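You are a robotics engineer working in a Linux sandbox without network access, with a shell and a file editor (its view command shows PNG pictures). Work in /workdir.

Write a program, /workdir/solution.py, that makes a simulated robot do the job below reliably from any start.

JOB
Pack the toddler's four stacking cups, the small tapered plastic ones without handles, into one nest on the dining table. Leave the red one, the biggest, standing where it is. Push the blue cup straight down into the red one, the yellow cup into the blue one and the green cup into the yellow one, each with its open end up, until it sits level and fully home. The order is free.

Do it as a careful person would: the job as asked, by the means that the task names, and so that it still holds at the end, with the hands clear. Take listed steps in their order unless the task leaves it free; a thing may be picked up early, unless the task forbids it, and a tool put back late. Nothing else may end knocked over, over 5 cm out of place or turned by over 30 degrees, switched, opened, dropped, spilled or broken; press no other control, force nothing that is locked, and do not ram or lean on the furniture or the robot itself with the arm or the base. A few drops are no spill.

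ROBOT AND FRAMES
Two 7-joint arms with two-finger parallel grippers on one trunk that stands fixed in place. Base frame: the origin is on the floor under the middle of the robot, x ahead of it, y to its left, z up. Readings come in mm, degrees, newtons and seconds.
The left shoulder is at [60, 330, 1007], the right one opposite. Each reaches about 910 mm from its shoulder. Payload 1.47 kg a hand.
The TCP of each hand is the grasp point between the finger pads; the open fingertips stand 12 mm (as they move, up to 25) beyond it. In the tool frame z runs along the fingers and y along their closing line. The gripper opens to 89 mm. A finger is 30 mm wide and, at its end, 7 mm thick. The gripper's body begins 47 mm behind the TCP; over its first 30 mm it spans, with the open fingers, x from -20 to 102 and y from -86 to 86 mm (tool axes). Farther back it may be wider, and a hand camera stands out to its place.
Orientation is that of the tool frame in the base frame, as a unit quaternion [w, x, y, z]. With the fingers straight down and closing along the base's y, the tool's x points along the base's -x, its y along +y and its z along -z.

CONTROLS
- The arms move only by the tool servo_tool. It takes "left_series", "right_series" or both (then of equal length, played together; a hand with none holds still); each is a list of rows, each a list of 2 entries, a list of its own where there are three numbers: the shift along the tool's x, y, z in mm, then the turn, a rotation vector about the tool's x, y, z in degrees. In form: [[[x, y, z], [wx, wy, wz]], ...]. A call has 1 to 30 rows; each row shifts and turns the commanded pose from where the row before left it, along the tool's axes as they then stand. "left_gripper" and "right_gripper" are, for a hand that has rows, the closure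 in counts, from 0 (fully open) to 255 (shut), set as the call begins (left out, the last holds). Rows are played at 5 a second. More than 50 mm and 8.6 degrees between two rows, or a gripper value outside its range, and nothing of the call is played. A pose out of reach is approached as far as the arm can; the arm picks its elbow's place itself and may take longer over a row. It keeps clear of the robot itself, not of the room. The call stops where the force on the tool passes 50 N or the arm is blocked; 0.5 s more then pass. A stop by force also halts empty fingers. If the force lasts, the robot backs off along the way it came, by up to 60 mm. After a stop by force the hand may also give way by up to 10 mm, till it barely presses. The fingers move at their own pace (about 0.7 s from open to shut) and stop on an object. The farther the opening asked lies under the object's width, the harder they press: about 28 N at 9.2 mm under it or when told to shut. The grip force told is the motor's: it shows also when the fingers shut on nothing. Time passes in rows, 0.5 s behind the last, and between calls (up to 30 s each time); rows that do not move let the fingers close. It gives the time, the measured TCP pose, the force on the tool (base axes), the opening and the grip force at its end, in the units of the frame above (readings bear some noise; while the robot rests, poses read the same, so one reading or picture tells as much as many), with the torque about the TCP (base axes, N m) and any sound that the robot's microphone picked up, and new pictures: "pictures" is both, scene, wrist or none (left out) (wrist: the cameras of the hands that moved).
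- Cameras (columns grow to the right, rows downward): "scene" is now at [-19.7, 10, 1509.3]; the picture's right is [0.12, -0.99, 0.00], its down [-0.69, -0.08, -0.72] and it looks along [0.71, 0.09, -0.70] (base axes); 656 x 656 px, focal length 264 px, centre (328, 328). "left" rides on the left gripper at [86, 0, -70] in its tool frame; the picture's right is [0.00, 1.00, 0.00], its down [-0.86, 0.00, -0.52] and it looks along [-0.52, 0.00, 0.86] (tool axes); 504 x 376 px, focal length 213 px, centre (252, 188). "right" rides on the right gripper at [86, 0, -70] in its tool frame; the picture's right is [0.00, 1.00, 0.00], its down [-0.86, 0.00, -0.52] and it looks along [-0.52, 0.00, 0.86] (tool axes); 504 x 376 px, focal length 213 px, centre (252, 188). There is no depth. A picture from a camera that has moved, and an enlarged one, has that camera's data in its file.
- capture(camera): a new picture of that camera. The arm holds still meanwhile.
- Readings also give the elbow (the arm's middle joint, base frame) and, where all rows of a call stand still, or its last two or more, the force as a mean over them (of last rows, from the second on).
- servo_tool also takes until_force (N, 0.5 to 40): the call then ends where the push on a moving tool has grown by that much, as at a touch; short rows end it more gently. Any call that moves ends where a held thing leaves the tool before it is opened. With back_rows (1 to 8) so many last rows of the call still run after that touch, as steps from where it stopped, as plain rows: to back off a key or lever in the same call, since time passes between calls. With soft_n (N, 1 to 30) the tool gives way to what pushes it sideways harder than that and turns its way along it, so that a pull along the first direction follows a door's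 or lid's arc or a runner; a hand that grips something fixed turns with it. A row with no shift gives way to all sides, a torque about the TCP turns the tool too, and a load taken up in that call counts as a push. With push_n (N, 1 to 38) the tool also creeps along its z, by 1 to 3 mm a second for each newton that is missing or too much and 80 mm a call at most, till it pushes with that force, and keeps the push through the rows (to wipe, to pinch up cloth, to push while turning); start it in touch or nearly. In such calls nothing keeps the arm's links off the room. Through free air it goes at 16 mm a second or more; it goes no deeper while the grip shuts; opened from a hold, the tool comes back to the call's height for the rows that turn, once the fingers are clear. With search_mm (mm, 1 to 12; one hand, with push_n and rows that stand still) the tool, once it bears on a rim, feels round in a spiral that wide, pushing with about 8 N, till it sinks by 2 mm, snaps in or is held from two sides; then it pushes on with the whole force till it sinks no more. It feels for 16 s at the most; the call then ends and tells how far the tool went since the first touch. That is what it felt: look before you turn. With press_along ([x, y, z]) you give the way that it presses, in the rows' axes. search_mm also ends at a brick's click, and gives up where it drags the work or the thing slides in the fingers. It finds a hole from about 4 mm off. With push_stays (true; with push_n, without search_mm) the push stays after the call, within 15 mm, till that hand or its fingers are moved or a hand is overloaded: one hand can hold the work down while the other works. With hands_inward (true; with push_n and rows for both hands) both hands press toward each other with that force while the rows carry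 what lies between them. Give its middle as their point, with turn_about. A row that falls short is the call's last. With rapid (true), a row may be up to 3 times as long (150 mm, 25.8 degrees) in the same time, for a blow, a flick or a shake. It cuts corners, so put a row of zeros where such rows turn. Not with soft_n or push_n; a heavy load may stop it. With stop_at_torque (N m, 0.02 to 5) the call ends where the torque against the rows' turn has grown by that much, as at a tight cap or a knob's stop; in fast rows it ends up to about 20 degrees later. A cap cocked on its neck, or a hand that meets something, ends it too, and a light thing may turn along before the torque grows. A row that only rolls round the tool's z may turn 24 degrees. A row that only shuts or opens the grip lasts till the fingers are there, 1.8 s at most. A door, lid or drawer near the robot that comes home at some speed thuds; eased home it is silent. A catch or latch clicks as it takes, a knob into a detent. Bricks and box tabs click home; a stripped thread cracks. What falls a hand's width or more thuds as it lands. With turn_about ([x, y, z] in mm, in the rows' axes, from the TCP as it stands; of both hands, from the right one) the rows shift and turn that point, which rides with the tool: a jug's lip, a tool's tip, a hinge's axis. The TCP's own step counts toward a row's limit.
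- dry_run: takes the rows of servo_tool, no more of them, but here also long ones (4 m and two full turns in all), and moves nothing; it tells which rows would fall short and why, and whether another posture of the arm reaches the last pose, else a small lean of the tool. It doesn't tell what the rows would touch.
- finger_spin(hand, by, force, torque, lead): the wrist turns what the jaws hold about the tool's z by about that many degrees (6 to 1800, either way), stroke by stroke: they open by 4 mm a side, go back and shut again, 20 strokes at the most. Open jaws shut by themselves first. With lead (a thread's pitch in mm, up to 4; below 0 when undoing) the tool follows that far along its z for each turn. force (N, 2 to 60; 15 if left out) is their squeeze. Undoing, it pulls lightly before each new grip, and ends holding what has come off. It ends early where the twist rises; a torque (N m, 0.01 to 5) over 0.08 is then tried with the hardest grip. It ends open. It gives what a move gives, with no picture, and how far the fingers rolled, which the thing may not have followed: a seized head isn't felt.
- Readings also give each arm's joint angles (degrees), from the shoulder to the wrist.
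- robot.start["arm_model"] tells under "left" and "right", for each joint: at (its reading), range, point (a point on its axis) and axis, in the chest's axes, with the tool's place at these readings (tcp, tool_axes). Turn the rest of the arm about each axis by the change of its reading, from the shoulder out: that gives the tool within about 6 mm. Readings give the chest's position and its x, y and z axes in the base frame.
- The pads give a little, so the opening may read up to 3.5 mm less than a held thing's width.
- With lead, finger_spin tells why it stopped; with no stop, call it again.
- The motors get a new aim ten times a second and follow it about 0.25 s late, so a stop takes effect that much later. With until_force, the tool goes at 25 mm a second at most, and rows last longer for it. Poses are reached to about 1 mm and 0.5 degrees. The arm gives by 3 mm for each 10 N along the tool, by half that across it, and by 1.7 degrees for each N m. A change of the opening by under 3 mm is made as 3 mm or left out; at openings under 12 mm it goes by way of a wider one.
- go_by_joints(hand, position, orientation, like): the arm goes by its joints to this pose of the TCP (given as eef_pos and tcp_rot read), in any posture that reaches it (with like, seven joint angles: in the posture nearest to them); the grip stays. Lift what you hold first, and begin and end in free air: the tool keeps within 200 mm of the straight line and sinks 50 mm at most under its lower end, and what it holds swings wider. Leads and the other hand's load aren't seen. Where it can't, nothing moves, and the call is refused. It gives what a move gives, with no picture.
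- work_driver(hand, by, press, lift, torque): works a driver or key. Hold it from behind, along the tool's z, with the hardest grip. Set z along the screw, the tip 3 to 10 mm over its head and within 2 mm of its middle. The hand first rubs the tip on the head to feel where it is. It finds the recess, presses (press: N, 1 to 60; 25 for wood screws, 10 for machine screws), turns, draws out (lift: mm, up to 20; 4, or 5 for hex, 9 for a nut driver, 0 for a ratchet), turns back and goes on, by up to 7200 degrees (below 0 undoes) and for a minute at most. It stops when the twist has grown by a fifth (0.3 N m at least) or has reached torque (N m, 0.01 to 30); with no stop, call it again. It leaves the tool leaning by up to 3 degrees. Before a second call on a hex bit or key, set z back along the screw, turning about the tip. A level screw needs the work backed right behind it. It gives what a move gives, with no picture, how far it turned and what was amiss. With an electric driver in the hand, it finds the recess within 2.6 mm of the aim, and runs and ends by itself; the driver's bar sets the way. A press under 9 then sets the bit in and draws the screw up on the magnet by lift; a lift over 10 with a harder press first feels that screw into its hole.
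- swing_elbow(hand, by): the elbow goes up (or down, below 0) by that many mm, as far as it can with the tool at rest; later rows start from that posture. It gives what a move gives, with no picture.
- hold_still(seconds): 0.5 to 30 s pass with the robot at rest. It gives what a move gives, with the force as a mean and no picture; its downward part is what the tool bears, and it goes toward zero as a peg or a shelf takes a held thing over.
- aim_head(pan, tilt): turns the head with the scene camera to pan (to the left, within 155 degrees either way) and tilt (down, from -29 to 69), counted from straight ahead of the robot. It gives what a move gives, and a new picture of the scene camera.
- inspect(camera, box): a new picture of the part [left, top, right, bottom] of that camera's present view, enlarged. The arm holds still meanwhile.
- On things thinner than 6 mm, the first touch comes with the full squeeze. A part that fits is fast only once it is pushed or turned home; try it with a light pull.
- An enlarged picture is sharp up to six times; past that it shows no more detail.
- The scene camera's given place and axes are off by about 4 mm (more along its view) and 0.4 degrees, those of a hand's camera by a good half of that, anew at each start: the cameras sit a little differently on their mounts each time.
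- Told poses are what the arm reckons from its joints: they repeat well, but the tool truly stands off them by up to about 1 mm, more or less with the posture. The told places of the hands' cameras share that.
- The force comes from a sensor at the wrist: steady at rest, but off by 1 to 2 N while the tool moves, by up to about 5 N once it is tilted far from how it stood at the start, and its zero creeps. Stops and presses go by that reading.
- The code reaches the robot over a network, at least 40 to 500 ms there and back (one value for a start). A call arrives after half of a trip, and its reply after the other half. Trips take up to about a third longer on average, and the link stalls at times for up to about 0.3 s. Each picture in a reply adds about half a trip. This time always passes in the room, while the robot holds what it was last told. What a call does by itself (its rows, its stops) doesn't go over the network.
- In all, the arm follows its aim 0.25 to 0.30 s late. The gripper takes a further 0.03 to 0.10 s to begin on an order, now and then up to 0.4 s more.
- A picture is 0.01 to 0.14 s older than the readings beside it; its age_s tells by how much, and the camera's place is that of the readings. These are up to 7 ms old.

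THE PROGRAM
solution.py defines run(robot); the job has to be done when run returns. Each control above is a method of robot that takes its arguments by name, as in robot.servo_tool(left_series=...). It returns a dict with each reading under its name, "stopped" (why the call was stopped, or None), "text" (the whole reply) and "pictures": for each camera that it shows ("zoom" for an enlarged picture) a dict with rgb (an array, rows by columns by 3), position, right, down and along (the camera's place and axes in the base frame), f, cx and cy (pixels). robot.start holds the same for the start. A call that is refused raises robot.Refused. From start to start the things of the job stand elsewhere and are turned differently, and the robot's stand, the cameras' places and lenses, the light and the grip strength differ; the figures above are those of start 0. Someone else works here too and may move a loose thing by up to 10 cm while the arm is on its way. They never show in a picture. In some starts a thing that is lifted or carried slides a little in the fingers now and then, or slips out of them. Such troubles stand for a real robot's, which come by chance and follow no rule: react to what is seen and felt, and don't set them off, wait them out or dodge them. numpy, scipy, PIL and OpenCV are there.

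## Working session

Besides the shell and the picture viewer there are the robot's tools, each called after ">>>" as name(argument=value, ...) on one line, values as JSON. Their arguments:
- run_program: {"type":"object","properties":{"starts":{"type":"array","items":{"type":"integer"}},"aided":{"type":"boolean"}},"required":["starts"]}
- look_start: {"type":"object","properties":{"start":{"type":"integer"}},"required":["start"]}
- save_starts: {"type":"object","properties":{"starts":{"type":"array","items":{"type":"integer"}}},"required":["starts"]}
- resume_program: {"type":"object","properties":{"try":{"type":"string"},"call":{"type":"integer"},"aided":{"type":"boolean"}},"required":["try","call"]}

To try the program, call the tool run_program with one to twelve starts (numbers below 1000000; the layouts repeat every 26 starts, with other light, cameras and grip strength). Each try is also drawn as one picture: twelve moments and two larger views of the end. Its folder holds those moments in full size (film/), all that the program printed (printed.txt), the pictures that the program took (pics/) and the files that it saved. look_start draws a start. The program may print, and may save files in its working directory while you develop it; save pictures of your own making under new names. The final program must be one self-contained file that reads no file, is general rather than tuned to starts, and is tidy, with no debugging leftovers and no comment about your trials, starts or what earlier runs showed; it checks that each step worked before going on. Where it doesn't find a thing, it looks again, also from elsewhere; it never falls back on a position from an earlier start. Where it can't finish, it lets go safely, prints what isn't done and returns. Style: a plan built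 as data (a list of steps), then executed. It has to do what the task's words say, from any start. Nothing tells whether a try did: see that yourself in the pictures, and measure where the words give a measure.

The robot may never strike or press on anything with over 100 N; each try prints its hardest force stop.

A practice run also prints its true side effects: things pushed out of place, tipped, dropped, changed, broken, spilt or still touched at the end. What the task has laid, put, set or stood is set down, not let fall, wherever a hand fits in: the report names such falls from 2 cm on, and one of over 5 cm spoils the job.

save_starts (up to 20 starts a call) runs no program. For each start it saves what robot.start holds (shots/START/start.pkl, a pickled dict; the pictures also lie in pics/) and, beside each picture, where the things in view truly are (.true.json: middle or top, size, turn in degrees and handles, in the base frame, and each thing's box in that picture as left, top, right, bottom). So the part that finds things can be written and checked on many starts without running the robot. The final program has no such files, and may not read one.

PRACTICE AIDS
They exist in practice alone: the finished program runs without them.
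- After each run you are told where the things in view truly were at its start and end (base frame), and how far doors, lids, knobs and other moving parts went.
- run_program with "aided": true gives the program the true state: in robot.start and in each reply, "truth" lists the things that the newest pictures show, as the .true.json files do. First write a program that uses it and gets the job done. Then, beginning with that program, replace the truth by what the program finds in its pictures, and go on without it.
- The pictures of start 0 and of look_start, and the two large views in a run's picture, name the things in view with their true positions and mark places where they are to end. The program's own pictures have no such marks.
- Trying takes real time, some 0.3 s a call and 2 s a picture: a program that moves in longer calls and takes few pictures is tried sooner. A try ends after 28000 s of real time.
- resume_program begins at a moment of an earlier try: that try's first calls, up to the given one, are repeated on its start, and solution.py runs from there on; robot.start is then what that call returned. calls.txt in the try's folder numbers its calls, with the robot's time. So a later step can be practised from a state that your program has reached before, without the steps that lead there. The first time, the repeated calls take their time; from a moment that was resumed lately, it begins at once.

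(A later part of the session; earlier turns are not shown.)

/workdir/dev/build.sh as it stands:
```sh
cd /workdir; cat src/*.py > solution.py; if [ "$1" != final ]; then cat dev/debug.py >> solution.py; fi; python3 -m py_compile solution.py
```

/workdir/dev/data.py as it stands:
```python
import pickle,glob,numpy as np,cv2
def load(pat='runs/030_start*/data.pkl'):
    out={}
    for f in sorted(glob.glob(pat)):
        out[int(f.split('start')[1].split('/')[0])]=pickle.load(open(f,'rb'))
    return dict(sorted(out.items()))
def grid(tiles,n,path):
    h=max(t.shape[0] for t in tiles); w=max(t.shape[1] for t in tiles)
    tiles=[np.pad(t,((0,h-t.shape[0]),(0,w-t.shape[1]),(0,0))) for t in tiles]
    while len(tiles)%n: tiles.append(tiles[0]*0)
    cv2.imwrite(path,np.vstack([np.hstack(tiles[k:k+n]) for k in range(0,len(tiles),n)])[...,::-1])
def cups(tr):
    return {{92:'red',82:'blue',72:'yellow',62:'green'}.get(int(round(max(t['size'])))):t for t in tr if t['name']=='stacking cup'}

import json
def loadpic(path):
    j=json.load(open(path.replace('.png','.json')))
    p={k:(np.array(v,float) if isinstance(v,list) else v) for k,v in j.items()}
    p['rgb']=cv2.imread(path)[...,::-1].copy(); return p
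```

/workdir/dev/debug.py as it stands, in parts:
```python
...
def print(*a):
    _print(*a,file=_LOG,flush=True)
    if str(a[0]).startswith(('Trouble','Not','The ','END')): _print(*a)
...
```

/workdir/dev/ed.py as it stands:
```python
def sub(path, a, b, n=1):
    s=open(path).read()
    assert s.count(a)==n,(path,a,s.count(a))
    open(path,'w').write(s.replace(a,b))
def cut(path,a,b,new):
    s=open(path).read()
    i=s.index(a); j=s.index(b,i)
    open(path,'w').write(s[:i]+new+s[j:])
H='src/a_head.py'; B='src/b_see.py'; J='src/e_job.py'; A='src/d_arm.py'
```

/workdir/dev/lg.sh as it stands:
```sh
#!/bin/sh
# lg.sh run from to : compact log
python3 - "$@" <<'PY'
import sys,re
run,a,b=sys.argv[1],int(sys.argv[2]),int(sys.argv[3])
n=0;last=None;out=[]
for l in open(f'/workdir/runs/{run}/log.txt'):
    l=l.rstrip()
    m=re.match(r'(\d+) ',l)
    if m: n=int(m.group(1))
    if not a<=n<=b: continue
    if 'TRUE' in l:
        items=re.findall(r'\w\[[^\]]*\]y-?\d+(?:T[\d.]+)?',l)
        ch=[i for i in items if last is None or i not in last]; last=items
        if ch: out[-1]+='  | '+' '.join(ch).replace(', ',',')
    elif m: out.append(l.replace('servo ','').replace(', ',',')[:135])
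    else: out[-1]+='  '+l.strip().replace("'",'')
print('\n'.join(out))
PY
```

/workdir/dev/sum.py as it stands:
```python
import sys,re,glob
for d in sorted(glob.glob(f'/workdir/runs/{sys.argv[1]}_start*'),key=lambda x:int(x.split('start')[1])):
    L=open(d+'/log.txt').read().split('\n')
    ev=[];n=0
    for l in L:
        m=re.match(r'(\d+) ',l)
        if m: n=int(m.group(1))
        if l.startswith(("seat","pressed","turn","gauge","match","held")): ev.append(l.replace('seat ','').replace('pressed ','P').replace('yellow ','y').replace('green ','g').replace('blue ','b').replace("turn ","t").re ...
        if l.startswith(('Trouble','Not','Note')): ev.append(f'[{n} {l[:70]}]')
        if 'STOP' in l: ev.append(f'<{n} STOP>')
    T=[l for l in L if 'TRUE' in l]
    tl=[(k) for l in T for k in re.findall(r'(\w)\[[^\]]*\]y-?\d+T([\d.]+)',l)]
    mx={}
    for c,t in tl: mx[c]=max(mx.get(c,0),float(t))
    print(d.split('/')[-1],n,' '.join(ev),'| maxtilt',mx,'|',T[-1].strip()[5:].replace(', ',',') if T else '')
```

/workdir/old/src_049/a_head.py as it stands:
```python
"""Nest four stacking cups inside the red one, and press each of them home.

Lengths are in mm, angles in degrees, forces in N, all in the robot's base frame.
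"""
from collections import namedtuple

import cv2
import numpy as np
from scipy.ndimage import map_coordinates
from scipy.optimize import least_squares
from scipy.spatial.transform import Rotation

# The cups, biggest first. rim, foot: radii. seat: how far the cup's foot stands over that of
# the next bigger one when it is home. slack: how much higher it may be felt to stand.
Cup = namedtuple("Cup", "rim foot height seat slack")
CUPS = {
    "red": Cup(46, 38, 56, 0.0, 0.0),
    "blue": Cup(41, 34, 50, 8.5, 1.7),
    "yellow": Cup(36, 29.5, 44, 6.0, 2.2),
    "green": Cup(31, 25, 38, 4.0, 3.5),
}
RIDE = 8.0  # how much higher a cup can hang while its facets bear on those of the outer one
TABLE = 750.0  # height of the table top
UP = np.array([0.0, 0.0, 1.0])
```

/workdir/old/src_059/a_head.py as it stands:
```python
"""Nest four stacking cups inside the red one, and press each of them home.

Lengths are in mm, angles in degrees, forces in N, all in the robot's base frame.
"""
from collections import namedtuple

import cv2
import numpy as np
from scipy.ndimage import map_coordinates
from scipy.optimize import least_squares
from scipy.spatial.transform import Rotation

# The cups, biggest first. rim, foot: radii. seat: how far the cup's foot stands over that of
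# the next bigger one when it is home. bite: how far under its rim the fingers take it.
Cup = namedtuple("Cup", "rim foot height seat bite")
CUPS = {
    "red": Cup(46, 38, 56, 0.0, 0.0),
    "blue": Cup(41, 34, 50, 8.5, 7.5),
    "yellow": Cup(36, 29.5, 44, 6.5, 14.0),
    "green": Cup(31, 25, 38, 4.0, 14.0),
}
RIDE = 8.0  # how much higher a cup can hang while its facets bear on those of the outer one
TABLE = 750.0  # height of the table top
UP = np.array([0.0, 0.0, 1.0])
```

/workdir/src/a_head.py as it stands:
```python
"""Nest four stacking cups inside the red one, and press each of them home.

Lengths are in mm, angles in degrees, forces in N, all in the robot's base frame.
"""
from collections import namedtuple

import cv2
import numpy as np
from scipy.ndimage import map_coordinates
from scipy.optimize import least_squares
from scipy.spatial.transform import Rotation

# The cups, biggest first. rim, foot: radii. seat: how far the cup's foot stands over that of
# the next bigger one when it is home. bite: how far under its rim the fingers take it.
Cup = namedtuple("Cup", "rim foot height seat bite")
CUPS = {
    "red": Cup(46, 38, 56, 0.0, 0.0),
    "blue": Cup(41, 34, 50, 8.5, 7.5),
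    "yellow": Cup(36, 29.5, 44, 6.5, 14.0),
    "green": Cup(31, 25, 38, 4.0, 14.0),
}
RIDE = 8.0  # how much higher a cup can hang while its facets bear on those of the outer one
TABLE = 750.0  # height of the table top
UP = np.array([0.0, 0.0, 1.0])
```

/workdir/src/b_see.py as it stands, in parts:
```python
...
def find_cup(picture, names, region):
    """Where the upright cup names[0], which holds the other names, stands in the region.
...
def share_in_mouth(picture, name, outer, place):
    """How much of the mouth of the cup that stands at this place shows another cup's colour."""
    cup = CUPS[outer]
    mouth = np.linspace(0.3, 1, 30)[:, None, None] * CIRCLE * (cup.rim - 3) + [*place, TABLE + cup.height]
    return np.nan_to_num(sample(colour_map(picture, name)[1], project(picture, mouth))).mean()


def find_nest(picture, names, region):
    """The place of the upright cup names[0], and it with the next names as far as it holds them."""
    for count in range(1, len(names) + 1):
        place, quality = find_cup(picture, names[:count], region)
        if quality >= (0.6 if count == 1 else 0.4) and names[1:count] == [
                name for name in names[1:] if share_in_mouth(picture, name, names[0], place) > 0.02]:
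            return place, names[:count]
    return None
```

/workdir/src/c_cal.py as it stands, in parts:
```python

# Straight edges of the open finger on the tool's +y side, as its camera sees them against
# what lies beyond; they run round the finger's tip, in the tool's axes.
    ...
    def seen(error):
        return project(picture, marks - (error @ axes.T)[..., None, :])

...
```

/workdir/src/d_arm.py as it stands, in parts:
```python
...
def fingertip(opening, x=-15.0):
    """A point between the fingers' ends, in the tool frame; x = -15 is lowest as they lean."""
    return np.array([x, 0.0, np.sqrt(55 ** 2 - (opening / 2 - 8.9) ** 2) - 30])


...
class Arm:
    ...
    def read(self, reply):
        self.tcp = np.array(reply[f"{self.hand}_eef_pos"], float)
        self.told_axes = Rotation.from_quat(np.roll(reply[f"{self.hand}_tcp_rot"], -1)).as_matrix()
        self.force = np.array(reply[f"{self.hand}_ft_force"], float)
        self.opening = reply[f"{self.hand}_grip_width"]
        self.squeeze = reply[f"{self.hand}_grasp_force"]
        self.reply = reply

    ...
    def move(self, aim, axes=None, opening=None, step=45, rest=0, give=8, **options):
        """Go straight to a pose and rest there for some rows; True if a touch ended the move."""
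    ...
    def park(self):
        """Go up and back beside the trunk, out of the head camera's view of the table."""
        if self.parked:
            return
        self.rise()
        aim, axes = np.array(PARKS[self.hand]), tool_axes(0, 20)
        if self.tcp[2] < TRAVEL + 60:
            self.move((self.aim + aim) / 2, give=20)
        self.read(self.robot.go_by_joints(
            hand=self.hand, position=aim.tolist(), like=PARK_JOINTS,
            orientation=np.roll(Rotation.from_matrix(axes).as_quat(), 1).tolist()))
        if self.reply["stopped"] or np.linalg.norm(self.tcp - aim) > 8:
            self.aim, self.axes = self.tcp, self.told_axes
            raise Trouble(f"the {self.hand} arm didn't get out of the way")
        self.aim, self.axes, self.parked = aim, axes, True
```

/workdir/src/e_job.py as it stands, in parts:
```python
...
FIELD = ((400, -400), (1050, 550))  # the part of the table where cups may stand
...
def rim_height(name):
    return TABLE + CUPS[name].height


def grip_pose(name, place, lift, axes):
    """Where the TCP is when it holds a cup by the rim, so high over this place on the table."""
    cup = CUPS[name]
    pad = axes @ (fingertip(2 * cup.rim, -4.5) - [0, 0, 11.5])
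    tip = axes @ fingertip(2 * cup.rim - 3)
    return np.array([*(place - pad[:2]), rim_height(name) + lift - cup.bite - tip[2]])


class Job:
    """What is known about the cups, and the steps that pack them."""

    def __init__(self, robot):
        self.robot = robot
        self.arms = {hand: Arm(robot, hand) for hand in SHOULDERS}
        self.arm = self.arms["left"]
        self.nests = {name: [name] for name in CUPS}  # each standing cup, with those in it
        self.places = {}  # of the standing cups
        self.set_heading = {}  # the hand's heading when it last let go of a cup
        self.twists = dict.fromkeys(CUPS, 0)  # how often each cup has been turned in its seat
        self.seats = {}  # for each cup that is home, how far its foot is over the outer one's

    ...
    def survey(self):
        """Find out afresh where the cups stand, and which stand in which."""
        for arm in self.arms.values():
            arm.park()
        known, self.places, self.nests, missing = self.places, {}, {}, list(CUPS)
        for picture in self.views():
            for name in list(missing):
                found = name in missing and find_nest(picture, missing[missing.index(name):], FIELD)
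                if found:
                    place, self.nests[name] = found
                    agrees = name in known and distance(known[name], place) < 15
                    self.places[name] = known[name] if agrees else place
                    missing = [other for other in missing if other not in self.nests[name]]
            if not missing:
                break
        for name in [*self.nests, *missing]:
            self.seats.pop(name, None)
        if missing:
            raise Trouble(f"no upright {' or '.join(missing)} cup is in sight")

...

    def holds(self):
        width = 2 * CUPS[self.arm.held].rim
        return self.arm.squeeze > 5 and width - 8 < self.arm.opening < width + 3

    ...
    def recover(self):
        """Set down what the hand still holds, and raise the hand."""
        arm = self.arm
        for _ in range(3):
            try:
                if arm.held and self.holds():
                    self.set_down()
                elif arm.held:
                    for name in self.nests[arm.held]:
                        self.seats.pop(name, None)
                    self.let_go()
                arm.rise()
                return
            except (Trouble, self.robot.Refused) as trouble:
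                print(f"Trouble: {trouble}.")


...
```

```bash
cd /workdir && python3 dev/sum.py 062 | sed -E 's/held [bgy]0 \[[^]]*\] [0-9.]+ //g'; grep -h "^held" runs/062*/log.txt | awk '{print $2,$3,$NF}' | sort | awk '{k=$1" "$2; if(!(k in m)||$3<m[k])m[k]=$3; n[k]++} END{for(k in m)print k,n[k],m[k]}'
```

```text
062_start78 166 held y17.0 [ 0.1 -0.6] 0.81 Gleft [635.  60.] -0.6 y5.5 t11.25 y5.5 t-5.625 y6.8 t-11.25 y0.0 Py0.0 held g17.0 [ 1.5 -0.5] 0.58 g0.3 Pg0.5 held b17.0 [-1.8 -0.1] 0.81 match [4.6, 3.9, 3.6, 3.7, 5.0, 6.9] -2.0 Gright [695. -90.] -0.7 b-0.1 Pb-0.3 b-0.4 Pb-0.4 | maxtilt {} | b[780,-83,783]y-39 r[780,-83,778]y-4 y[780,-83,786]y105 g[780,-83,788]y-19
062_start79 116 held y76.0 [-0.3  0.5] 0.77 Gleft [680.  30.] 0.3 y-0.1 Py0.1 held g17.0 [0.4 0. ] 0.67 g0.2 Pg0.3 held b17.0 [-0.4 -0.5] 0.94 match [7.6, 8.5, 7.9, 5.7, 4.6, 4.6] 6.3 Gleft [740. 135.] 0.5 b-0.2 Pb-0.2 b-0.1 Pb-0.1 | maxtilt {'y': 1.0} | b[783,70,783]y25 r[783,70,778]y-10 y[783,70,786]y-120 g[783,70,788]y140
062_start80 131 held y17.0 [ 0.6 -0.9] 0.77 Gright [710. -60.] 0.9 y-0.2 Py-0.2 held g17.0 [1.3 0.7] 0.67 g5.4 t11.25 g-0.6 Pg-0.4 held b17.0 [0.8 0.3] 0.83 match [7.7, 7.8, 7.8, 6.4, 6.6, 6.3] 5.9 Gright [740. -30.] 1.0 b0.0 Pb0.1 b0.1 Pb0.0 | maxtilt {} | b[819,-34,783]y-176 r[819,-34,778]y-76 y[819,-34,786]y129 g[819,-34,787]y164
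062_start81 136 held b17.0 [ 0.6 -0.3] 0.79 held y17.0 [-0.6  0.4] 0.71 Gleft [590.  60.] -0.2 y-0.1 Py-0.1 held g17.0 [1.1 0. ] 0.69 g0.3 Pg0.6 g0.3 Pg0.3 held b17.0 [1.9 0.7] 0.85 match [5.3, 3.9, 4.1, 5.4, 7.4, 8.6] -3.5 Gleft [695. 210.] -0.4 b0.1 Pb0.3 b0.1 Pb0.0 | maxtilt {} | b[615,215,783]y43 r[615,215,778]y-12 y[615,215,786]y-82 g[615,215,787]y153
062_start82 179 held y17.0 [ 0.6 -0.3] 0.58 Gleft [650. -15.] -0.5 y4.2 t11.25 y0.1 Py0.1 held g17.0 [ 0.3 -0.3] 0.48 g5.6 t11.25 g5.5 t-5.625 g6.4 t-11.25 g0.6 Pg0.4 held b17.0 [0.2 0.6] 0.96 match [3.4, 3.6, 3.7, 4.2, 4.7, 4.2] -6.2 Gleft [770. -30.] -0.3 b0.0 Pb-0.3 b-0.2 Pb-0.1 | maxtilt {'y': 1.0, 'b': 1.0, 'g': 1.0, 'r': 1.0} | b[840,-2,783]y15 r[840,-2,778]y-110 y[840,-2,786]y70 g[840,-2,787]y-100
062_start83 142 held y76.0 [1.5 0.1] 0.69 Gleft [590.  30.] -0.2 y1.9 Py0.0 held g17.0 [ 1.1 -1.4] 0.56 g0.4 Pg0.3 held b17.0 [0.3 0.1] 0.81 match [5.7, 5.4, 5.5, 5.7, 5.6, 5.6] -4.4 Gleft [725.  90.] -0.2 b3.1 Pb2.7 b4.7 t11.25 b-0.1 Pb0.0 b0.0 Pb-0.1 | maxtilt {'y': 2.0, 'b': 2.0, 'g': 2.0} | b[807,96,783]y-120 r[807,96,778]y140 y[807,96,786]y-130 g[807,96,787]y105
062_start84 146 held y17.0 [ 0.1 -0.2] 0.79 Gleft [635.   0.] 0.0 y5.3 t11.25 y-0.1 Py0.0 held g17.0 [1.  0.8] 0.62 Gright [635.   0.] 0.0 g0.5 Pg0.6 g0.5 Pg0.5 held b17.0 [ 0.6 -0.2] 0.9 match [4.6, 5.0, 5.0, 4.6, 4.5, 4.3] 7.8 Gright [740.  45.] -0.3 b0.5 Pb0.5 b0.3 Pb-0.1 | maxtilt {'g': 1.0, 'b': 1.0, 'y': 1.0} | b[810,10,783]y22 r[810,10,778]y-78 y[810,10,786]y102 g[810,10,787]y-133
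062_start85 129 held b17.0 [ 0.6 -0.1] 0.85 held y17.0 [1.2 0.2] 0.77 Gleft [590.   0.] 1.1 y0.2 Py0.3 held g17.0 [ 0.8 -0.8] 0.67 g2.8 Pg0.2 held b17.0 [ 0.2 -0. ] 0.83 match [6.1, 6.2, 6.2, 6.2, 6.3, 6.2] -7.5 Gright [770. -15.] 0.5 b0.4 Pb0.1 b-0.1 Pb0.0 | maxtilt {} | b[839,-54,783]y-148 r[839,-54,778]y-93 y[839,-54,786]y-68 g[839,-54,787]y-103
062_start86 216 held y17.0 [-0.6 -0.3] 0.83 Gright [680. -90.] 0.2 y-0.1 Py0.0 held g17.0 [1.7 0.6] 0.65 g5.3 t11.25 <60 STOP> g0.3 Pg0.2 <81 STOP> [81 Trouble: the left arm didn't arrive: stopped in row 1 (left hand): the] y0.1 Py0.2 y0.3 Py0.0 g-0.2 Pg-0.2 <121 STOP> [121 Trouble: the left arm didn't arrive: stopped in row 3 (left hand): the] y0.0 Py0.3 y0.2 Py0.1 g-0.2 Pg-0.2 held b17.0 [0.5 1.3] 0.9 match [4.7, 4.8, 4.6, 4.3, 4.3, 4.8] 3.1 Gleft [665. 195.] 0.5 b-0.4 Pb-0.1 b-0.4 Pb-0.3 | maxtilt {'g': 2.0, 'b': 2.0, 'y': 2.0} | b[739,173,783]y-4 r[739,173,778]y166 y[739,173,786]y-129 g[739,173,787]y-49
062_start87 168 held b17.0 [ 1.1 -1.2] 0.83 held y17.0 [ 1.3 -0.7] 0.6 Gleft [635.   0.] 0.1 y0.1 Py0.0 held g17.0 [ 1.2 -0.4] 0.65 g-0.5 Pg-0.6 held b17.0 [ 1.  -1.5] 0.81 match [9.3, 8.8, 5.9, 5.2, 5.1, 5.5] 3.9 Gleft [695. 150.] 0.1 b3.1 Pb2.9 b4.3 t11.25 b3.5 Pb1.6 b1.3 Pb0.9 b0.5 Pb0.1 b0.1 Pb-0.2 | maxtilt {'b': 2.0, 'y': 2.0, 'g': 2.0} | b[617,157,783]y16 r[617,157,778]y-84 y[617,157,786]y-109 g[617,157,788]y-54
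062_start88 146 held b17.0 [ 0.7 -0.1] 0.79 held y17.0 [ 0.8 -0.8] 0.81 Gleft [725.  30.] 0.4 y0.1 Py0.1 held g17.0 [0.4 0. ] 0.67 g5.7 t11.25 g0.2 Pg0.2 held b17.0 [ 1.7 -1.8] 0.79 match [5.8, 6.7, 7.5, 6.8, 5.9, 6.1] 9.6 Gleft [680. -15.] 0.3 b0.1 Pb0.3 b-0.2 Pb-0.2 | maxtilt {'b': 1.0, 'y': 1.0, 'g': 1.0} | b[603,8,783]y97 r[603,8,778]y43 y[603,8,786]y107 g[603,8,788]y7
062_start89 159 held y17.0 [ 1.4 -0.1] 0.71 Gleft [620. 210.] 0.1 y0.1 Py0.0 held g17.0 [1.3 0.1] 0.77 g5.0 t11.25 g4.5 t-5.625 <69 STOP> g-0.4 Pg-0.6 held b17.0 [0.8 0.1] 0.85 match [5.4, 5.5, 5.4, 5.5, 5.5, 6.3] -2.2 Gleft [785. -30.] 0.0 b3.8 Pb3.3 b2.8 Pb0.4 b0.7 Pb0.3 b0.2 Pb0.2 [154 Trouble: the left arm didn't arrive: it fell short.] | maxtilt {'g': 2.0, 'b': 2.0, 'y': 2.0} | b[855,4,784]y12 r[855,4,778]y137 y[855,4,787]y-43 g[855,4,788]y57
blue 17.0 16 0.79
yellow 17.0 10 0.58
green 17.0 12 0.48
green 0 24 0.71
blue 0 36 0.9
yellow 76.0 2 0.69
yellow 0 24 0.69
```

```bash
cd /workdir && sh dev/lg.sh 062_start89 144 159 | cut -c1-250; grep -A1 -E "^15[2-6] " runs/062_start89/log.txt | grep -v TRUE | cut -c1-500; echo; sh dev/lg.sh 062_start87 84 116 | cut -c1-230; echo; sh dev/lg.sh 062_start86 76 82 | cut -c1-230;  sh dev/lg.sh 062_start86 116 122 | cut -c1-230
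```

```text
144 push_home.press_down.rise.reach l t262.2 [829.4,-23.9,877.1] F[0.0,1.5,-0.4] w0.0 g21.4  | b[855,4,784]y11 r[855,4,778]y136 y[855,4,787]y-44 g[855,4,788]y57
145 push_home.press_down.feel l t264.8 [856.3,45.2,879.7] F[0.0,1.5,-0.7] w0.0 g20.2
146 push_home.press_down.feel.lower l t266.8 [858.4,44.0,846.5] F[-0.1,1.5,-0.2] w0.0 g20.6
147 push_home.press_down.feel.lower l t269.0 [859.5,44.1,835.4] F[0.0,1.7,0.5] w0.0 g21.0 TOUCH  | b[856,4,784]y11 r[856,4,778]y136 y[856,4,787]y-44 g[856,4,788]y56  seat blue 0.2
148 push_home.press_down.press l t270.3 [858.4,43.9,837.5] F[0.2,1.5,-0.5] w0.0 g20.5  | g[856,4,788]y57
149 push_home.press_down.press l t273.9 [857.9,44.4,835.0] F[-0.3,2.1,1.2] w0.0 g20.3 TOUCH  | b[855,4,784]y12 r[855,4,778]y137 y[855,4,787]y-43 g[855,4,788]y57
150 push_home.press_down.press l t274.8 [859.2,44.4,838.4] F[0.3,2.0,-0.4] w0.0 g20.3
151 push_home.press_down.feel.lower l t276.4 [859.6,44.5,835.4] F[0.2,1.4,0.3] w0.0 g20.9 TOUCH  pressed blue 0.2
152 push_home.press_down.rise.reach l t278.1 [856.9,45.5,877.5] F[0.0,1.4,-0.3] w0.0 g20.7
153 survey.park l t281.2 [587.4,249.3,960.2] F[0.1,1.5,-0.6] w0.0 g20.9
154 survey.park l t282.9 [587.5,249.3,960.1] F[0.2,1.5,-0.6] w0.0 g20.2  Trouble: the left arm didnt arrive: it fell short.
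155 go_by survey.park l t286.1 [330.3,449.5,1079.5] F[-0.2,1.0,-0.4] w0.0 g21.1 J[-29.9,-51.9,-0.8,144.7,9.7,70.0,-32.4]
156 aim_h survey.views
157 inspe survey.views  see [red] [ 907.1 -139.6] 0.5  see [red, blue] [854.9   7. ] 0.67  see [red, blue, yellow] [854.9   7. ] 0.67  see [red, blue, yellow, green] [854.9   7. ] 0.67
158 aim_h survey.views
159 inspe survey.views  see [red] None 0.0  see [red, blue] [854.9   7. ] 0.67  see [red, blue, yellow] [854.9   7. ] 0.67  see [red, blue, yellow, green] [854.9   7. ] 0.67  The four cups are nested and pressed home.  END
152 servo push_home.press_down.rise.reach l t278.1 [856.9, 45.5, 877.5] F[0.0, 1.4, -0.3] w0.0 g20.7
153 servo survey.park l t281.2 [587.4, 249.3, 960.2] F[0.1, 1.5, -0.6] w0.0 g20.9
154 servo survey.park l t282.9 [587.5, 249.3, 960.1] F[0.2, 1.5, -0.6] w0.0 g20.2
--
155 go_by survey.park l t286.1 [330.3, 449.5, 1079.5] F[-0.2, 1.0, -0.4] w0.0 g21.1 J[-29.9, -51.9, -0.8, 144.7, 9.7, 70.0, -32.4]
156 aim_h survey.views

84 put_into.match_facets.carry.reach l t167.1 [617.4,152.0,831.8] F[0.7,-0.1,-0.5] w79.1 g28.0  | b[615,154,794]y-9T1 r[614,154,781]y-80 y[614,154,797]y-134T1 g[614,154,799]y-79T1
85 put_into.match_facets l t168.8 [617.7,152.1,827.9] F[0.6,-0.4,0.2] w79.1 g27.9 TOUCH  | b[615,154,790]y-9T1 r[614,154,778]y-80 y[615,154,794]y-134T1 g[615,154,795]y-79T1
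86 put_into.match_facets l t170.5 [617.8,151.7,831.6] F[0.4,-0.3,-0.9] w79.1 g28.1  | b[615,154,794]y-9T1 y[615,154,797]y-134T1 g[615,154,799]y-79T1
87 put_into.match_facets.carry.reach l t172.3 [617.6,153.0,831.1] F[0.4,-0.3,-0.1] w79.1 g28.0  | b[614,155,793]y-5T1 r[614,155,778]y-80 y[614,155,796]y-130T1 g[614,155,798]y-75T1
88 put_into.match_facets l t174.7 [617.5,152.8,825.0] F[0.4,-0.3,0.2] w79.1 g27.7 TOUCH  | b[614,155,787]y-5T1 r[614,155,778]y-81 y[614,155,791]y-130T1 g[614,155,792]y-75T1
89 put_into.match_facets l t175.7 [617.5,152.9,830.9] F[0.2,-0.4,-0.7] w79.1 g27.5  | b[614,155,793]y-5T1 r[614,155,784]y-81 y[614,155,796]y-130T1 g[614,155,798]y-75T1
90 put_into.match_facets.carry.reach l t176.7 [617.5,152.9,831.9] F[0.4,-0.1,-0.4] w79.1 g27.8  | b[615,154,794]y-1T1 r[615,155,778]y-81 y[614,154,797]y-126T1 g[614,154,799]y-71T1
91 put_into.match_facets l t179.3 [618.3,152.9,824.3] F[0.6,-0.3,0.6] w79.1 g28.2 TOUCH  | b[615,154,786]y-1T1 y[615,154,790]y-126T1 g[615,154,791]y-71T1
92 put_into.match_facets l t180.3 [617.4,153.0,831.2] F[0.6,-0.5,-0.8] w79.1 g27.9  | b[614,155,793]y-1T1 r[614,155,778]y-82 y[614,155,797]y-126T1 g[614,155,798]y-71T1
93 put_into.match_facets.carry.reach l t181.3 [617.5,152.9,830.8] F[0.4,-0.2,-0.6] w79.1 g27.7  | b[614,154,793]y3T1 y[614,154,796]y-122T1 g[614,154,798]y-67T1
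94 put_into.match_facets l t183.7 [617.7,152.9,824.2] F[0.3,-0.2,0.6] w79.1 g28.2 TOUCH  | b[614,154,786]y3T1 r[615,154,778]y-81 y[614,154,790]y-122T1 g[614,154,791]y-67T1
95 put_into.match_facets l t184.7 [617.1,153.1,831.0] F[0.5,-0.4,-1.0] w79.1 g27.9  | b[614,155,793]y3T1 r[614,155,785]y-81 y[614,155,797]y-122T1 g[614,155,798]y-67T1
96 put_into.match_facets.carry.reach l t185.6 [617.4,153.1,831.6] F[0.2,-0.2,-0.4] w79.1 g27.8  | b[614,154,794]y7T1 r[614,155,778]y-80 y[614,154,797]y-119T1 g[614,154,798]y-63T1
97 put_into.match_facets l t188.2 [617.4,153.2,824.6] F[0.3,-0.5,0.0] w79.1 g27.6 TOUCH  | b[614,154,787]y7T1 r[614,154,778]y-80 y[614,154,790]y-119T1 g[614,154,792]y-63T1
98 put_into.match_facets l t189.1 [618.2,153.4,831.7] F[0.5,-0.4,-0.9] w79.1 g27.0  | b[615,155,794]y7T1 r[615,155,785]y-80 y[615,155,797]y-118T1 g[615,155,799]y-63T1  match [9.3, 8.8, 5.9, 5.2, 5.1, 5.5] 3.9
99 put_into.match_facets.carry.reach l t190.2 [618.3,153.2,831.4] F[0.5,-0.2,-0.9] w79.1 g27.7  | b[615,155,794]y1T1 r[615,155,784]y-85 y[615,155,797]y-124T1 g[615,155,798]y-69T1
100 put_into.lower l t191.1 [618.4,153.4,829.8] F[0.4,-0.1,-0.7] w79.1 g28.2  | b[615,155,792]y1T1 r[616,155,783]y-85 y[615,155,795]y-124T1 g[615,155,797]y-69T1
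101 put_into.lower l t192.7 [618.8,153.4,824.7] F[0.5,-0.4,0.4] w79.1 g27.3 TOUCH  | b[615,155,787]y1T1 r[616,155,778]y-85 y[615,155,790]y-124T1 g[615,155,792]y-69T1
102 put_into.let_go l t194.5 [618.7,153.4,825.6] F[0.3,-0.3,0.4] w88.9 g0.1
103 put_into.rise.reach l t195.8 [618.1,153.3,880.0] F[0.7,-0.4,0.4] w88.9 g0.1
104 press_down.push_points.approach.reach l t197.2 [613.7,153.9,880.7] F[0.7,-0.2,0.4] w88.9 g0.0  see [red, blue, yellow, green] [615.2 154.8] 0.56
105 push_home.press_down.gauge.feel l t199.2 [693.3,150.4,880.7] F[0.2,0.1,0.3] w0.0 g20.0
106 press_down.gauge.feel.lower l t203.9 [693.0,150.7,781.7] F[0.1,0.0,0.1] w0.0 g20.0
107 press_down.gauge.feel.lower l t205.5 [693.9,150.5,776.6] F[0.6,0.0,0.6] w0.0 g19.4 TOUCH  gauge left [695. 150.] 0.1
108 press_down.gauge.rise.reach l t207.1 [693.4,150.1,880.6] F[0.3,0.0,0.5] w0.0 g19.8
109 push_home.press_down.feel l t209.1 [602.0,120.5,879.6] F[0.4,-0.6,0.3] w0.0 g19.8
110 push_home.press_down.feel.lower l t211.2 [602.7,120.3,844.8] F[0.2,-0.2,0.3] w0.0 g20.0
111 push_home.press_down.feel.lower l t213.1 [602.8,120.0,837.2] F[0.1,-0.2,1.0] w0.0 g19.9 TOUCH  | g[615,155,791]y-69T1  seat blue 3.1
112 push_home.press_down.press l t214.5 [602.9,120.4,839.6] F[0.2,0.1,0.2] w0.0 g19.9
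113 push_home.press_down.press l t217.2 [601.5,119.6,836.9] F[-0.4,0.2,2.0] w0.0 g20.1 TOUCH  | b[615,154,787]y1T1 r[616,155,778]y-84 y[615,154,790]y-124T1 g[615,154,791]y-69T1
114 push_home.press_down.press l t218.2 [602.7,121.3,841.1] F[0.1,0.0,0.5] w0.0 g19.9  | b[616,154,787]y1T1 y[616,154,790]y-124T1
115 push_home.press_down.feel.lower l t219.8 [603.3,120.8,837.0] F[0.5,-0.5,1.0] w0.0 g20.2 TOUCH  | y[616,154,790]y-124T2 g[616,154,791]y-69T2  pressed blue 2.9
116 push_home.press_down.rise.reach l t220.9 [603.2,120.8,880.3] F[0.3,-0.3,0.4] w0.0 g19.8  | y[616,154,790]y-124T1 g[616,154,791]y-69T1

76 put_into.pick.approach.reach l t142.7 [755.4,-81.7,882.4] F[0.4,-0.2,0.4] w88.8 g0.1  | b[755,-81,775]y-28 r[738,174,778]y164 y[755,-81,778]y-153 g[755,-81,780]y-73  see [blue, yellow, green] [754.3 -81.1] 1.0
77 put_into.pick.reach_down.reach l t143.9 [757.2,-82.1,881.9] F[0.3,-0.5,-0.1] w88.8 g0.0
78 put_into.pick.reach_down.reach l t146.5 [757.1,-82.4,835.3] F[0.0,-0.1,-0.1] w88.8 g0.0  held blue 0 [ 0.2 -0.2] 1.0
79 put_into.pick.reach_down.reach l t148.2 [757.4,-82.3,815.3] F[0.5,-0.3,-0.1] w88.8 g0.0  held blue 0 [0. 0.] 1.0
80 put_into.pick.set_fingers l t149.8 [758.0,-82.4,819.9] F[0.3,-0.2,4.4] w78.5 g27.4  | b[757,-83,776]y-26T2 y[757,-83,780]y-151T2 g[757,-83,781]y-71T2
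81 put_into.pick.carry.reach l t150.6 [757.1,-82.7,832.8] F[0.3,0.1,-0.1] w66.7 g0.0 STOP stopped in row 1 (left hand): the held thing   | b[756,-88,775]y-27 y[756,-88,778]y-152 g[756,-88,780]y-72  Trouble: the left arm didnt arri
82 recover.let_go l t152.3 [757.0,-82.6,833.1] F[0.3,-0.2,0.1] w88.8 g0.1
116 go_by pick.approach.use.park r t215.4 [330.4,-449.6,1079.7] F[0.1,-0.3,0.7] w0.0 g22.6 J[-29.3,-52.0,-1.4,144.8,9.6,69.8,-32.1]  | b[756,-89,775]y-28 r[738,174,778]y164 y[756,-89,778]y-153 g[756,-89,780]y-73
117 put_into.pick.approach.reach l t219.6 [755.2,-91.0,881.9] F[0.3,-0.2,0.0] w88.8 g0.0  see [blue, yellow, green] [755.2 -89.3] 1.0
118 put_into.pick.reach_down.reach l t220.7 [757.2,-91.3,881.6] F[0.5,-0.2,0.1] w88.8 g0.0
119 put_into.pick.reach_down.reach l t223.3 [757.2,-91.3,835.7] F[0.4,-0.3,0.3] w88.8 g0.1  held blue 0 [ 0.  -0.3] 1.0
120 put_into.pick.reach_down.reach l t224.9 [757.5,-91.0,816.1] F[0.4,0.1,0.0] w88.8 g0.1  held blue 0 [-0.1 -0.3] 1.0
121 put_into.pick.set_fingers l t226.5 [759.3,-90.5,824.3] F[0.5,-0.1,1.3] w66.7 g0.2 STOP stopped in row 3 (left hand): the held thing  | b[756,-96,775]y-26 y[756,-96,778]y-151 g[756,-96,780]y-71  Trouble: the left arm didnt arri
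122 recover.let_go l t228.1 [759.2,-90.6,824.3] F[-0.1,-0.1,0.0] w88.8 g0.0
```

```bash
cd /workdir && grep -h "see \['red'" runs/0[456]*/log.txt | python3 -c "
import sys,re
for l in sys.stdin:
    m=re.search(r'see (\[.*?\]) \[\s*([-\d.]+)\s+([-\d.]+)\s*\] ([\d.]+)',l)
    if m and float(m[2])>880 and float(m[3])<-110: print(m[1],m[2],m[3],m[4])" | sort -k1,1 | awk '{print $NF}' | sort -n | uniq -c; echo final; for f in runs/05[89]*/log.txt runs/062*/log.txt; do tail -8 $f | grep see | sed -E 's/ +see //; s/\[.red.\]/r/; s/\[.red., .blue.\]/rb/; s/\[.red., .blue., .yellow.\]/rby/;s/\[.red., .blue., .yellow., .green.\]/rbyg/' | tr '\n' ' '; echo; done; ls runs/062_start89/pics | tail -8
```

```text
      3 0.5
      5 0.52
      1 0.54
final
r None 0.0 rb [807.2  16.7] 0.65 rby [807.2  16.7] 0.65 rbyg [807.2  16.7] 0.65 
r None 0.0 rb [847.7 -58.3] 0.73 rby [847.7 -58.3] 0.73 rbyg [847.7 -58.3] 0.73 
r [ 957.1 -191.5] 0.52 rb [789.3 -86.2] 0.52 rby [789.3 -86.2] 0.52 rbyg [789.3 -86.2] 0.52 
r [798.6  69.3] 0.44 rb [790.7  68.8] 0.71 rby [790.7  68.8] 0.71 rbyg [790.7  68.8] 0.71 
r [ 955.2 -189.3] 0.52 rb [812.5 -25.7] 0.77 rby [812.4 -25.7] 0.77 rbyg [812.4 -25.7] 0.77 
r [618.1 213.5] 0.73 rb [618.  213.5] 0.73 rby [618.  213.5] 0.73 rbyg [618.  213.5] 0.73 
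r None 0.0 rb [835.1  -4.4] 0.62 rby [835.1  -4.4] 0.62 rbyg [835.1  -4.4] 0.62 
r [804.4 101.8] 0.62 rb [804.4 101.8] 0.62 rby [804.4 101.8] 0.62 rbyg [804.4 101.8] 0.62 
r [ 912.1 -192.9] 0.5 rb [825.1   9.4] 0.73 rby [825.1   9.4] 0.73 rbyg [825.1   9.4] 0.73 
r None 0.0 rb [834.2 -58.1] 0.79 rby [834.2 -58.1] 0.79 rbyg [834.2 -58.1] 0.79 
r [ 883.2 -190.8] 0.52 rb [721.5 169.9] 0.56 rby [721.5 169.9] 0.56 rbyg [721.5 169.9] 0.56 
r [620.4 155.5] 0.56 rb [620.4 155.5] 0.56 rby [620.4 155.5] 0.56 rbyg [620.4 155.5] 0.56 

r [ 913.4 -135.1] 0.52 rb [ 913.4 -135.1] 0.52 rby [860.9  12.2] 0.65 rbyg [860.9  12.2] 0.65 
r [838.6  54.2] 0.58 rb [838.6  54.2] 0.58 rby [838.6  54.2] 0.58 rbyg [838.6  54.2] 0.58 
r [ 943.  -194.6] 0.54 rb [775.6 -86.9] 0.52 rby [775.6 -86.9] 0.52 rbyg [775.6 -86.9] 0.52 
r [783.9  62.9] 0.56 rb [783.9  62.9] 0.56 rby [783.9  62.9] 0.56 rbyg [783.9  62.9] 0.56 
r [819.1 -34.9] 0.6 rb [819.1 -34.9] 0.6 rby [819.1 -34.9] 0.6 rbyg [819.1 -34.9] 0.6 
r [625.2 213. ] 0.77 rb [625.2 213. ] 0.77 rby [625.2 213. ] 0.77 rbyg [625.2 213. ] 0.77 
r [845.8  -2. ] 0.65 rb [845.7  -2. ] 0.65 rby [845.6  -2. ] 0.65 rbyg [845.6  -2. ] 0.65 
r None 0.0 rb [808.4  95. ] 0.77 rby [808.4  95. ] 0.77 rbyg [808.4  95. ] 0.77 
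r None 0.0 rb [812.7   8. ] 0.75 rby [812.7   8. ] 0.75 rbyg [812.7   8. ] 0.75 
r [838.9 -57.6] 0.62 rb [838.9 -57.6] 0.62 rby [838.9 -57.6] 0.62 rbyg [838.9 -57.6] 0.62 
r None 0.0 rb [739.9 175.9] 0.9 rby [739.9 175.9] 0.9 rbyg [739.9 175.9] 0.9 
r None 0.0 rb [621.8 159.8] 0.6 rby [621.8 159.8] 0.6 rbyg [621.8 159.8] 0.6 
r None 0.0 rb [601.3  11.7] 0.77 rby [601.3  11.7] 0.77 rbyg [601.3  11.7] 0.77 
r None 0.0 rb [854.9   7. ] 0.67 rby [854.9   7. ] 0.67 rbyg [854.9   7. ] 0.67 
189_scene.json
189_scene.png
190_zoom.json
190_zoom.png
191_scene.json
191_scene.png
192_zoom.json
192_zoom.png
```

```bash
cd /workdir && python3 - <<'EOF'
import cv2,glob,numpy as np,sys
sys.path.insert(0,'dev')
from data import grid
T=[]
for r in ['062_start89','059_start63','062_start78','059_start60']:
    f=sorted(glob.glob(f'runs/{r}/pics/*zoom.png'))[-1]
    im=cv2.imread(f)[...,::-1]; print(im.shape)
    T.append(im)
grid(T,2,'dev/v.png')
EOF
```

```text
(656, 656, 3)
(656, 656, 3)
(656, 656, 3)
(656, 656, 3)
```

View /workdir/dev/v.png

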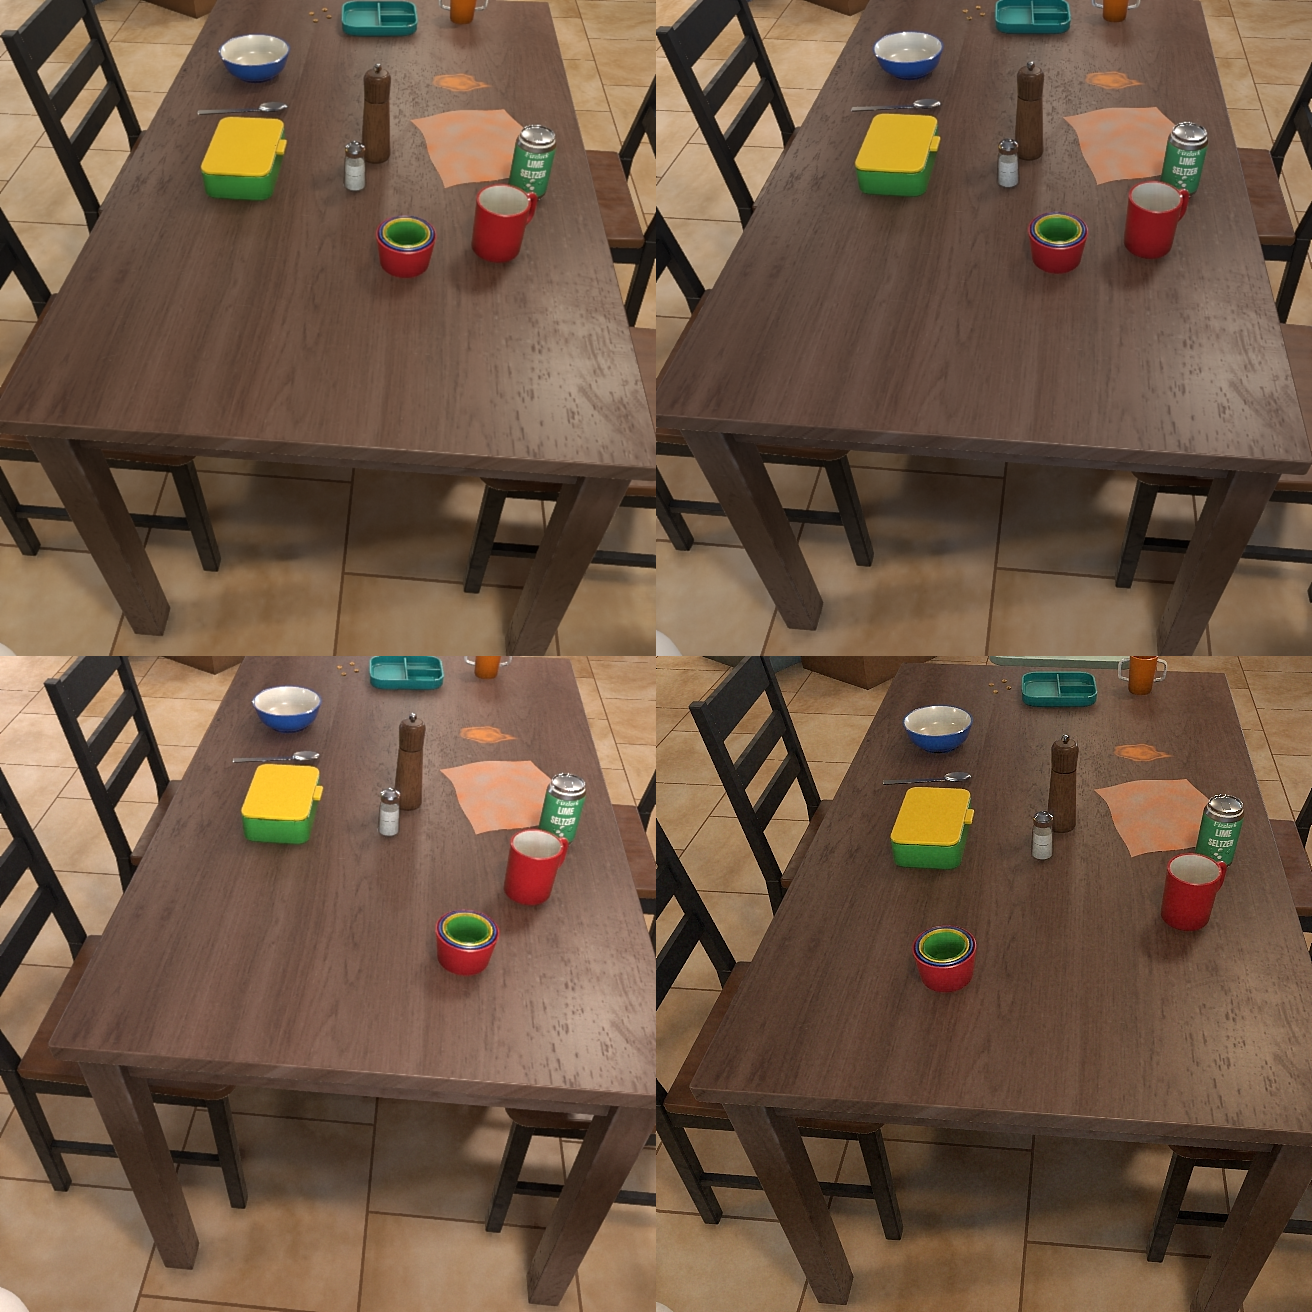

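```bash
cd /workdir && cat > dev/t9.py <<'EOF'
import pickle,glob,sys,numpy as np
exec(open('src/a_head.py').read()+open('src/b_see.py').read())
from collections import defaultdict
R=defaultdict(list)
for f in sorted(glob.glob('runs/05[89]*/seen.pkl')+glob.glob('runs/06*/seen.pkl')+glob.glob('runs/049*/seen.pkl')):
    for pic,names,region,truth,p,q in pickle.load(open(f,'rb')):
        if p is None or region[0][0]!=400 or q<0.35: continue
        mug=names[0]=='red' and p[0]>875 and p[1]<-110
        R[(tuple(names),mug)].append((round(q,2),round(share_in_mouth(pic,names[-1],names[0],p),2)))
for k,v in R.items(): print(k,len(v),sorted(v,key=lambda x:x[1])[:8],'...',sorted(v,key=lambda x:x[1])[-4:])
EOF
python3 dev/t9.py
```

```text
(('red',), np.False_) 70 [(np.float64(0.44), np.float32(0.0)), (np.float64(0.73), np.float32(0.0)), (np.float64(0.62), np.float32(0.0)), (np.float64(0.56), np.float32(0.0)), (np.float64(0.58), np.float32(0.0)), (np.float64(0.6), np.float32(0.0)), (np.float64(0.77), np.float32(0.0)), (np.float64(0.65), np.float32(0.0))] ... [(np.float64(1.0), np.float32(1.0)), (np.float64(1.0), np.float32(1.0)), (np.float64(1.0), np.float32(1.0)), (np.float64(1.0), np.float32(1.0))]
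(('blue',), False) 59 [(np.float64(0.9), np.float32(0.0)), (np.float64(0.9), np.float32(0.01)), (np.float64(0.92), np.float32(0.01)), (np.float64(1.0), np.float32(0.01)), (np.float64(0.92), np.float32(0.01)), (np.float64(0.9), np.float32(0.01)), (np.float64(0.94), np.float32(0.02)), (np.float64(0.9), np.float32(0.02))] ... [(np.float64(1.0), np.float32(1.0)), (np.float64(1.0), np.float32(1.0)), (np.float64(1.0), np.float32(1.0)), (np.float64(1.0), np.float32(1.0))]
(('yellow',), False) 46 [(np.float64(1.0), np.float32(1.0)), (np.float64(1.0), np.float32(1.0)), (np.float64(1.0), np.float32(1.0)), (np.float64(1.0), np.float32(1.0)), (np.float64(1.0), np.float32(1.0)), (np.float64(1.0), np.float32(1.0)), (np.float64(1.0), np.float32(1.0)), (np.float64(1.0), np.float32(1.0))] ... [(np.float64(1.0), np.float32(1.0)), (np.float64(1.0), np.float32(1.0)), (np.float64(1.0), np.float32(1.0)), (np.float64(0.96), np.float32(1.0))]
(('green',), False) 46 [(np.float64(1.0), np.float32(1.0)), (np.float64(1.0), np.float32(1.0)), (np.float64(1.0), np.float32(1.0)), (np.float64(1.0), np.float32(1.0)), (np.float64(1.0), np.float32(1.0)), (np.float64(1.0), np.float32(1.0)), (np.float64(1.0), np.float32(1.0)), (np.float64(1.0), np.float32(1.0))] ... [(np.float64(1.0), np.float32(1.0)), (np.float64(1.0), np.float32(1.0)), (np.float64(1.0), np.float32(1.0)), (np.float64(0.92), np.float32(1.0))]
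(('blue', 'yellow'), False) 13 [(np.float64(0.85), np.float32(0.08)), (np.float64(0.9), np.float32(0.16)), (np.float64(1.0), np.float32(0.16)), (np.float64(0.92), np.float32(0.16)), (np.float64(0.92), np.float32(0.17)), (np.float64(0.9), np.float32(0.17)), (np.float64(0.98), np.float32(0.17)), (np.float64(0.98), np.float32(0.17))] ... [(np.float64(0.79), np.float32(0.17)), (np.float64(0.9), np.float32(0.17)), (np.float64(0.92), np.float32(0.19)), (np.float64(0.94), np.float32(0.19))]
(('blue', 'yellow', 'green'), False) 13 [(np.float64(0.88), np.float32(0.69)), (np.float64(0.79), np.float32(0.7)), (np.float64(0.92), np.float32(0.71)), (np.float64(0.94), np.float32(0.71)), (np.float64(0.98), np.float32(0.71)), (np.float64(0.9), np.float32(0.71)), (np.float64(0.92), np.float32(0.71)), (np.float64(0.9), np.float32(0.71))] ... [(np.float64(0.92), np.float32(0.73)), (np.float64(0.9), np.float32(0.73)), (np.float64(1.0), np.float32(0.73)), (np.float64(0.85), np.float32(0.77))]
(('red',), np.True_) 8 [(np.float64(0.5), np.float32(0.72)), (np.float64(0.52), np.float32(0.72)), (np.float64(0.52), np.float32(0.74)), (np.float64(0.5), np.float32(0.75)), (np.float64(0.52), np.float32(0.76)), (np.float64(0.54), np.float32(0.76)), (np.float64(0.5), np.float32(0.78)), (np.float64(0.52), np.float32(0.82))] ... [(np.float64(0.52), np.float32(0.76)), (np.float64(0.54), np.float32(0.76)), (np.float64(0.5), np.float32(0.78)), (np.float64(0.52), np.float32(0.82))]
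(('red', 'blue'), np.False_) 34 [(np.float64(0.5), np.float32(0.05)), (np.float64(0.56), np.float32(0.05)), (np.float64(0.62), np.float32(0.05)), (np.float64(0.65), np.float32(0.06)), (np.float64(0.73), np.float32(0.06)), (np.float64(0.52), np.float32(0.06)), (np.float64(0.56), np.float32(0.06)), (np.float64(0.62), np.float32(0.06))] ... [(np.float64(0.79), np.float32(0.11)), (np.float64(0.77), np.float32(0.11)), (np.float64(0.6), np.float32(0.12)), (np.float64(0.79), np.float32(0.13))]
(('red', 'blue', 'yellow'), np.False_) 35 [(np.float64(0.79), np.float32(0.11)), (np.float64(0.65), np.float32(0.11)), (np.float64(0.79), np.float32(0.12)), (np.float64(0.77), np.float32(0.12)), (np.float64(0.73), np.float32(0.12)), (np.float64(0.77), np.float32(0.12)), (np.float64(0.79), np.float32(0.12)), (np.float64(0.52), np.float32(0.13))] ... [(np.float64(0.6), np.float32(0.15)), (np.float64(0.62), np.float32(0.16)), (np.float64(0.73), np.float32(0.16)), (np.float64(0.77), np.float32(0.16))]
(('red', 'blue', 'yellow', 'green'), np.False_) 35 [(np.float64(0.62), np.float32(0.53)), (np.float64(0.65), np.float32(0.54)), (np.float64(0.79), np.float32(0.54)), (np.float64(0.65), np.float32(0.55)), (np.float64(0.56), np.float32(0.55)), (np.float64(0.67), np.float32(0.55)), (np.float64(0.67), np.float32(0.55)), (np.float64(0.5), np.float32(0.56))] ... [(np.float64(0.77), np.float32(0.58)), (np.float64(0.52), np.float32(0.59)), (np.float64(0.58), np.float32(0.59)), (np.float64(0.77), np.float32(0.6))]
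(('red', 'blue'), np.True_) 1 [(np.float64(0.52), np.float32(0.0))] ... [(np.float64(0.52), np.float32(0.0))]
```

```bash
cd /workdir && python3 - <<'EOF'
import sys; sys.path.insert(0,'dev')
from ed import *
cut(B,'def find_nest(','# Straight edges','''def find_nest(picture, names, regions):
    """The place of the upright cup names[0], and it with the next names as far as it holds them.

    An empty cup shows nothing but its own colour inside. The regions are searched in turn.
    """
    for region in regions:
        for count in range(1, len(names) + 1):
            place, quality = find_cup(picture, names[:count], region)
            if quality >= (0.6 if count == 1 else 0.4):
                shares = {name: share_in_mouth(picture, name, names[0], place) for name in names}
                inside = [name for name in names[1:] if shares[name] > 0.02]
                if inside == names[1:count] and (inside or shares[names[0]] > 0.9):
                    return place, names[:count]
    return None


''')
sub(J,'''                found = name in missing and find_nest(picture, missing[missing.index(name):], FIELD)
''','''                regions = [(known[name] - 40, known[name] + 40), FIELD] if name in known else [FIELD]
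                found = name in missing and find_nest(picture, missing[missing.index(name):], regions)
''')
sub(A,'self.move((self.aim + aim) / 2, give=20)','self.move((self.aim + aim) / 2, give=80)')
cut(J,'def grip_pose(','class Job','')
sub(J,'''    def holds(self):''','''    def grip_pose(self, name, place, lift, axes):
        """Where the TCP is when it holds a cup by the rim, so high over this place on the table."""
        width = 2 * CUPS[name].rim
        pad, tip = axes @ (fingertip(width, -4.5) - [0, 0, 11.5]), axes @ fingertip(width - 3)
        return np.array([*(place - pad[:2]), rim_height(name) + lift - self.bites[name] - tip[2]])

    def holds(self):''')
s=open(J).read()
import re
s=re.sub(r'(?<!def )grip_pose\(','self.grip_pose(',s)
open(J,'w').write(s)
sub(J,'''        self.twists = ''','''        self.bites = {name: cup.bite for name, cup in CUPS.items()}  # deeper after a slip
        self.twists = ''')
sub(J,'''                elif arm.held:
''','''                elif arm.held:
                    self.bites[arm.held] = min(self.bites[arm.held] + 1.5, 16)
''')
EOF
sh dev/build.sh; grep -n "grip_pose" src/e_job.py
```

```text
25:def grip_pose(name, place, lift, axes):
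186:        arm.reach(grip_pose(arm.held, place, lift, axes), axes, step=20, **options)
243:            grip = grip_pose(name, self.places[name], 0, self.arm.axes)
291:        grip = grip_pose(name, self.places[name], 0, arm.axes)
326:            stretch(hand, grip_pose(name, place, lift, axes), axes) < REACH - 3 for lift in (0, 80))]
340:        if arm.lower(grip_pose(arm.held, place, lift + 4, arm.axes)[2]):
369:        if distance(arm.aim, grip_pose(name, self.places[nest], 0, arm.axes)) > 3:Traceback (most recent call last):
  File "<stdin>", line 3, in <module>
  File "/workdir/dev/ed.py", line 7, in cut
    i=s.index(a); j=s.index(b,i)
                    ~~~~~~~^^^^^
ValueError: substring not found
```

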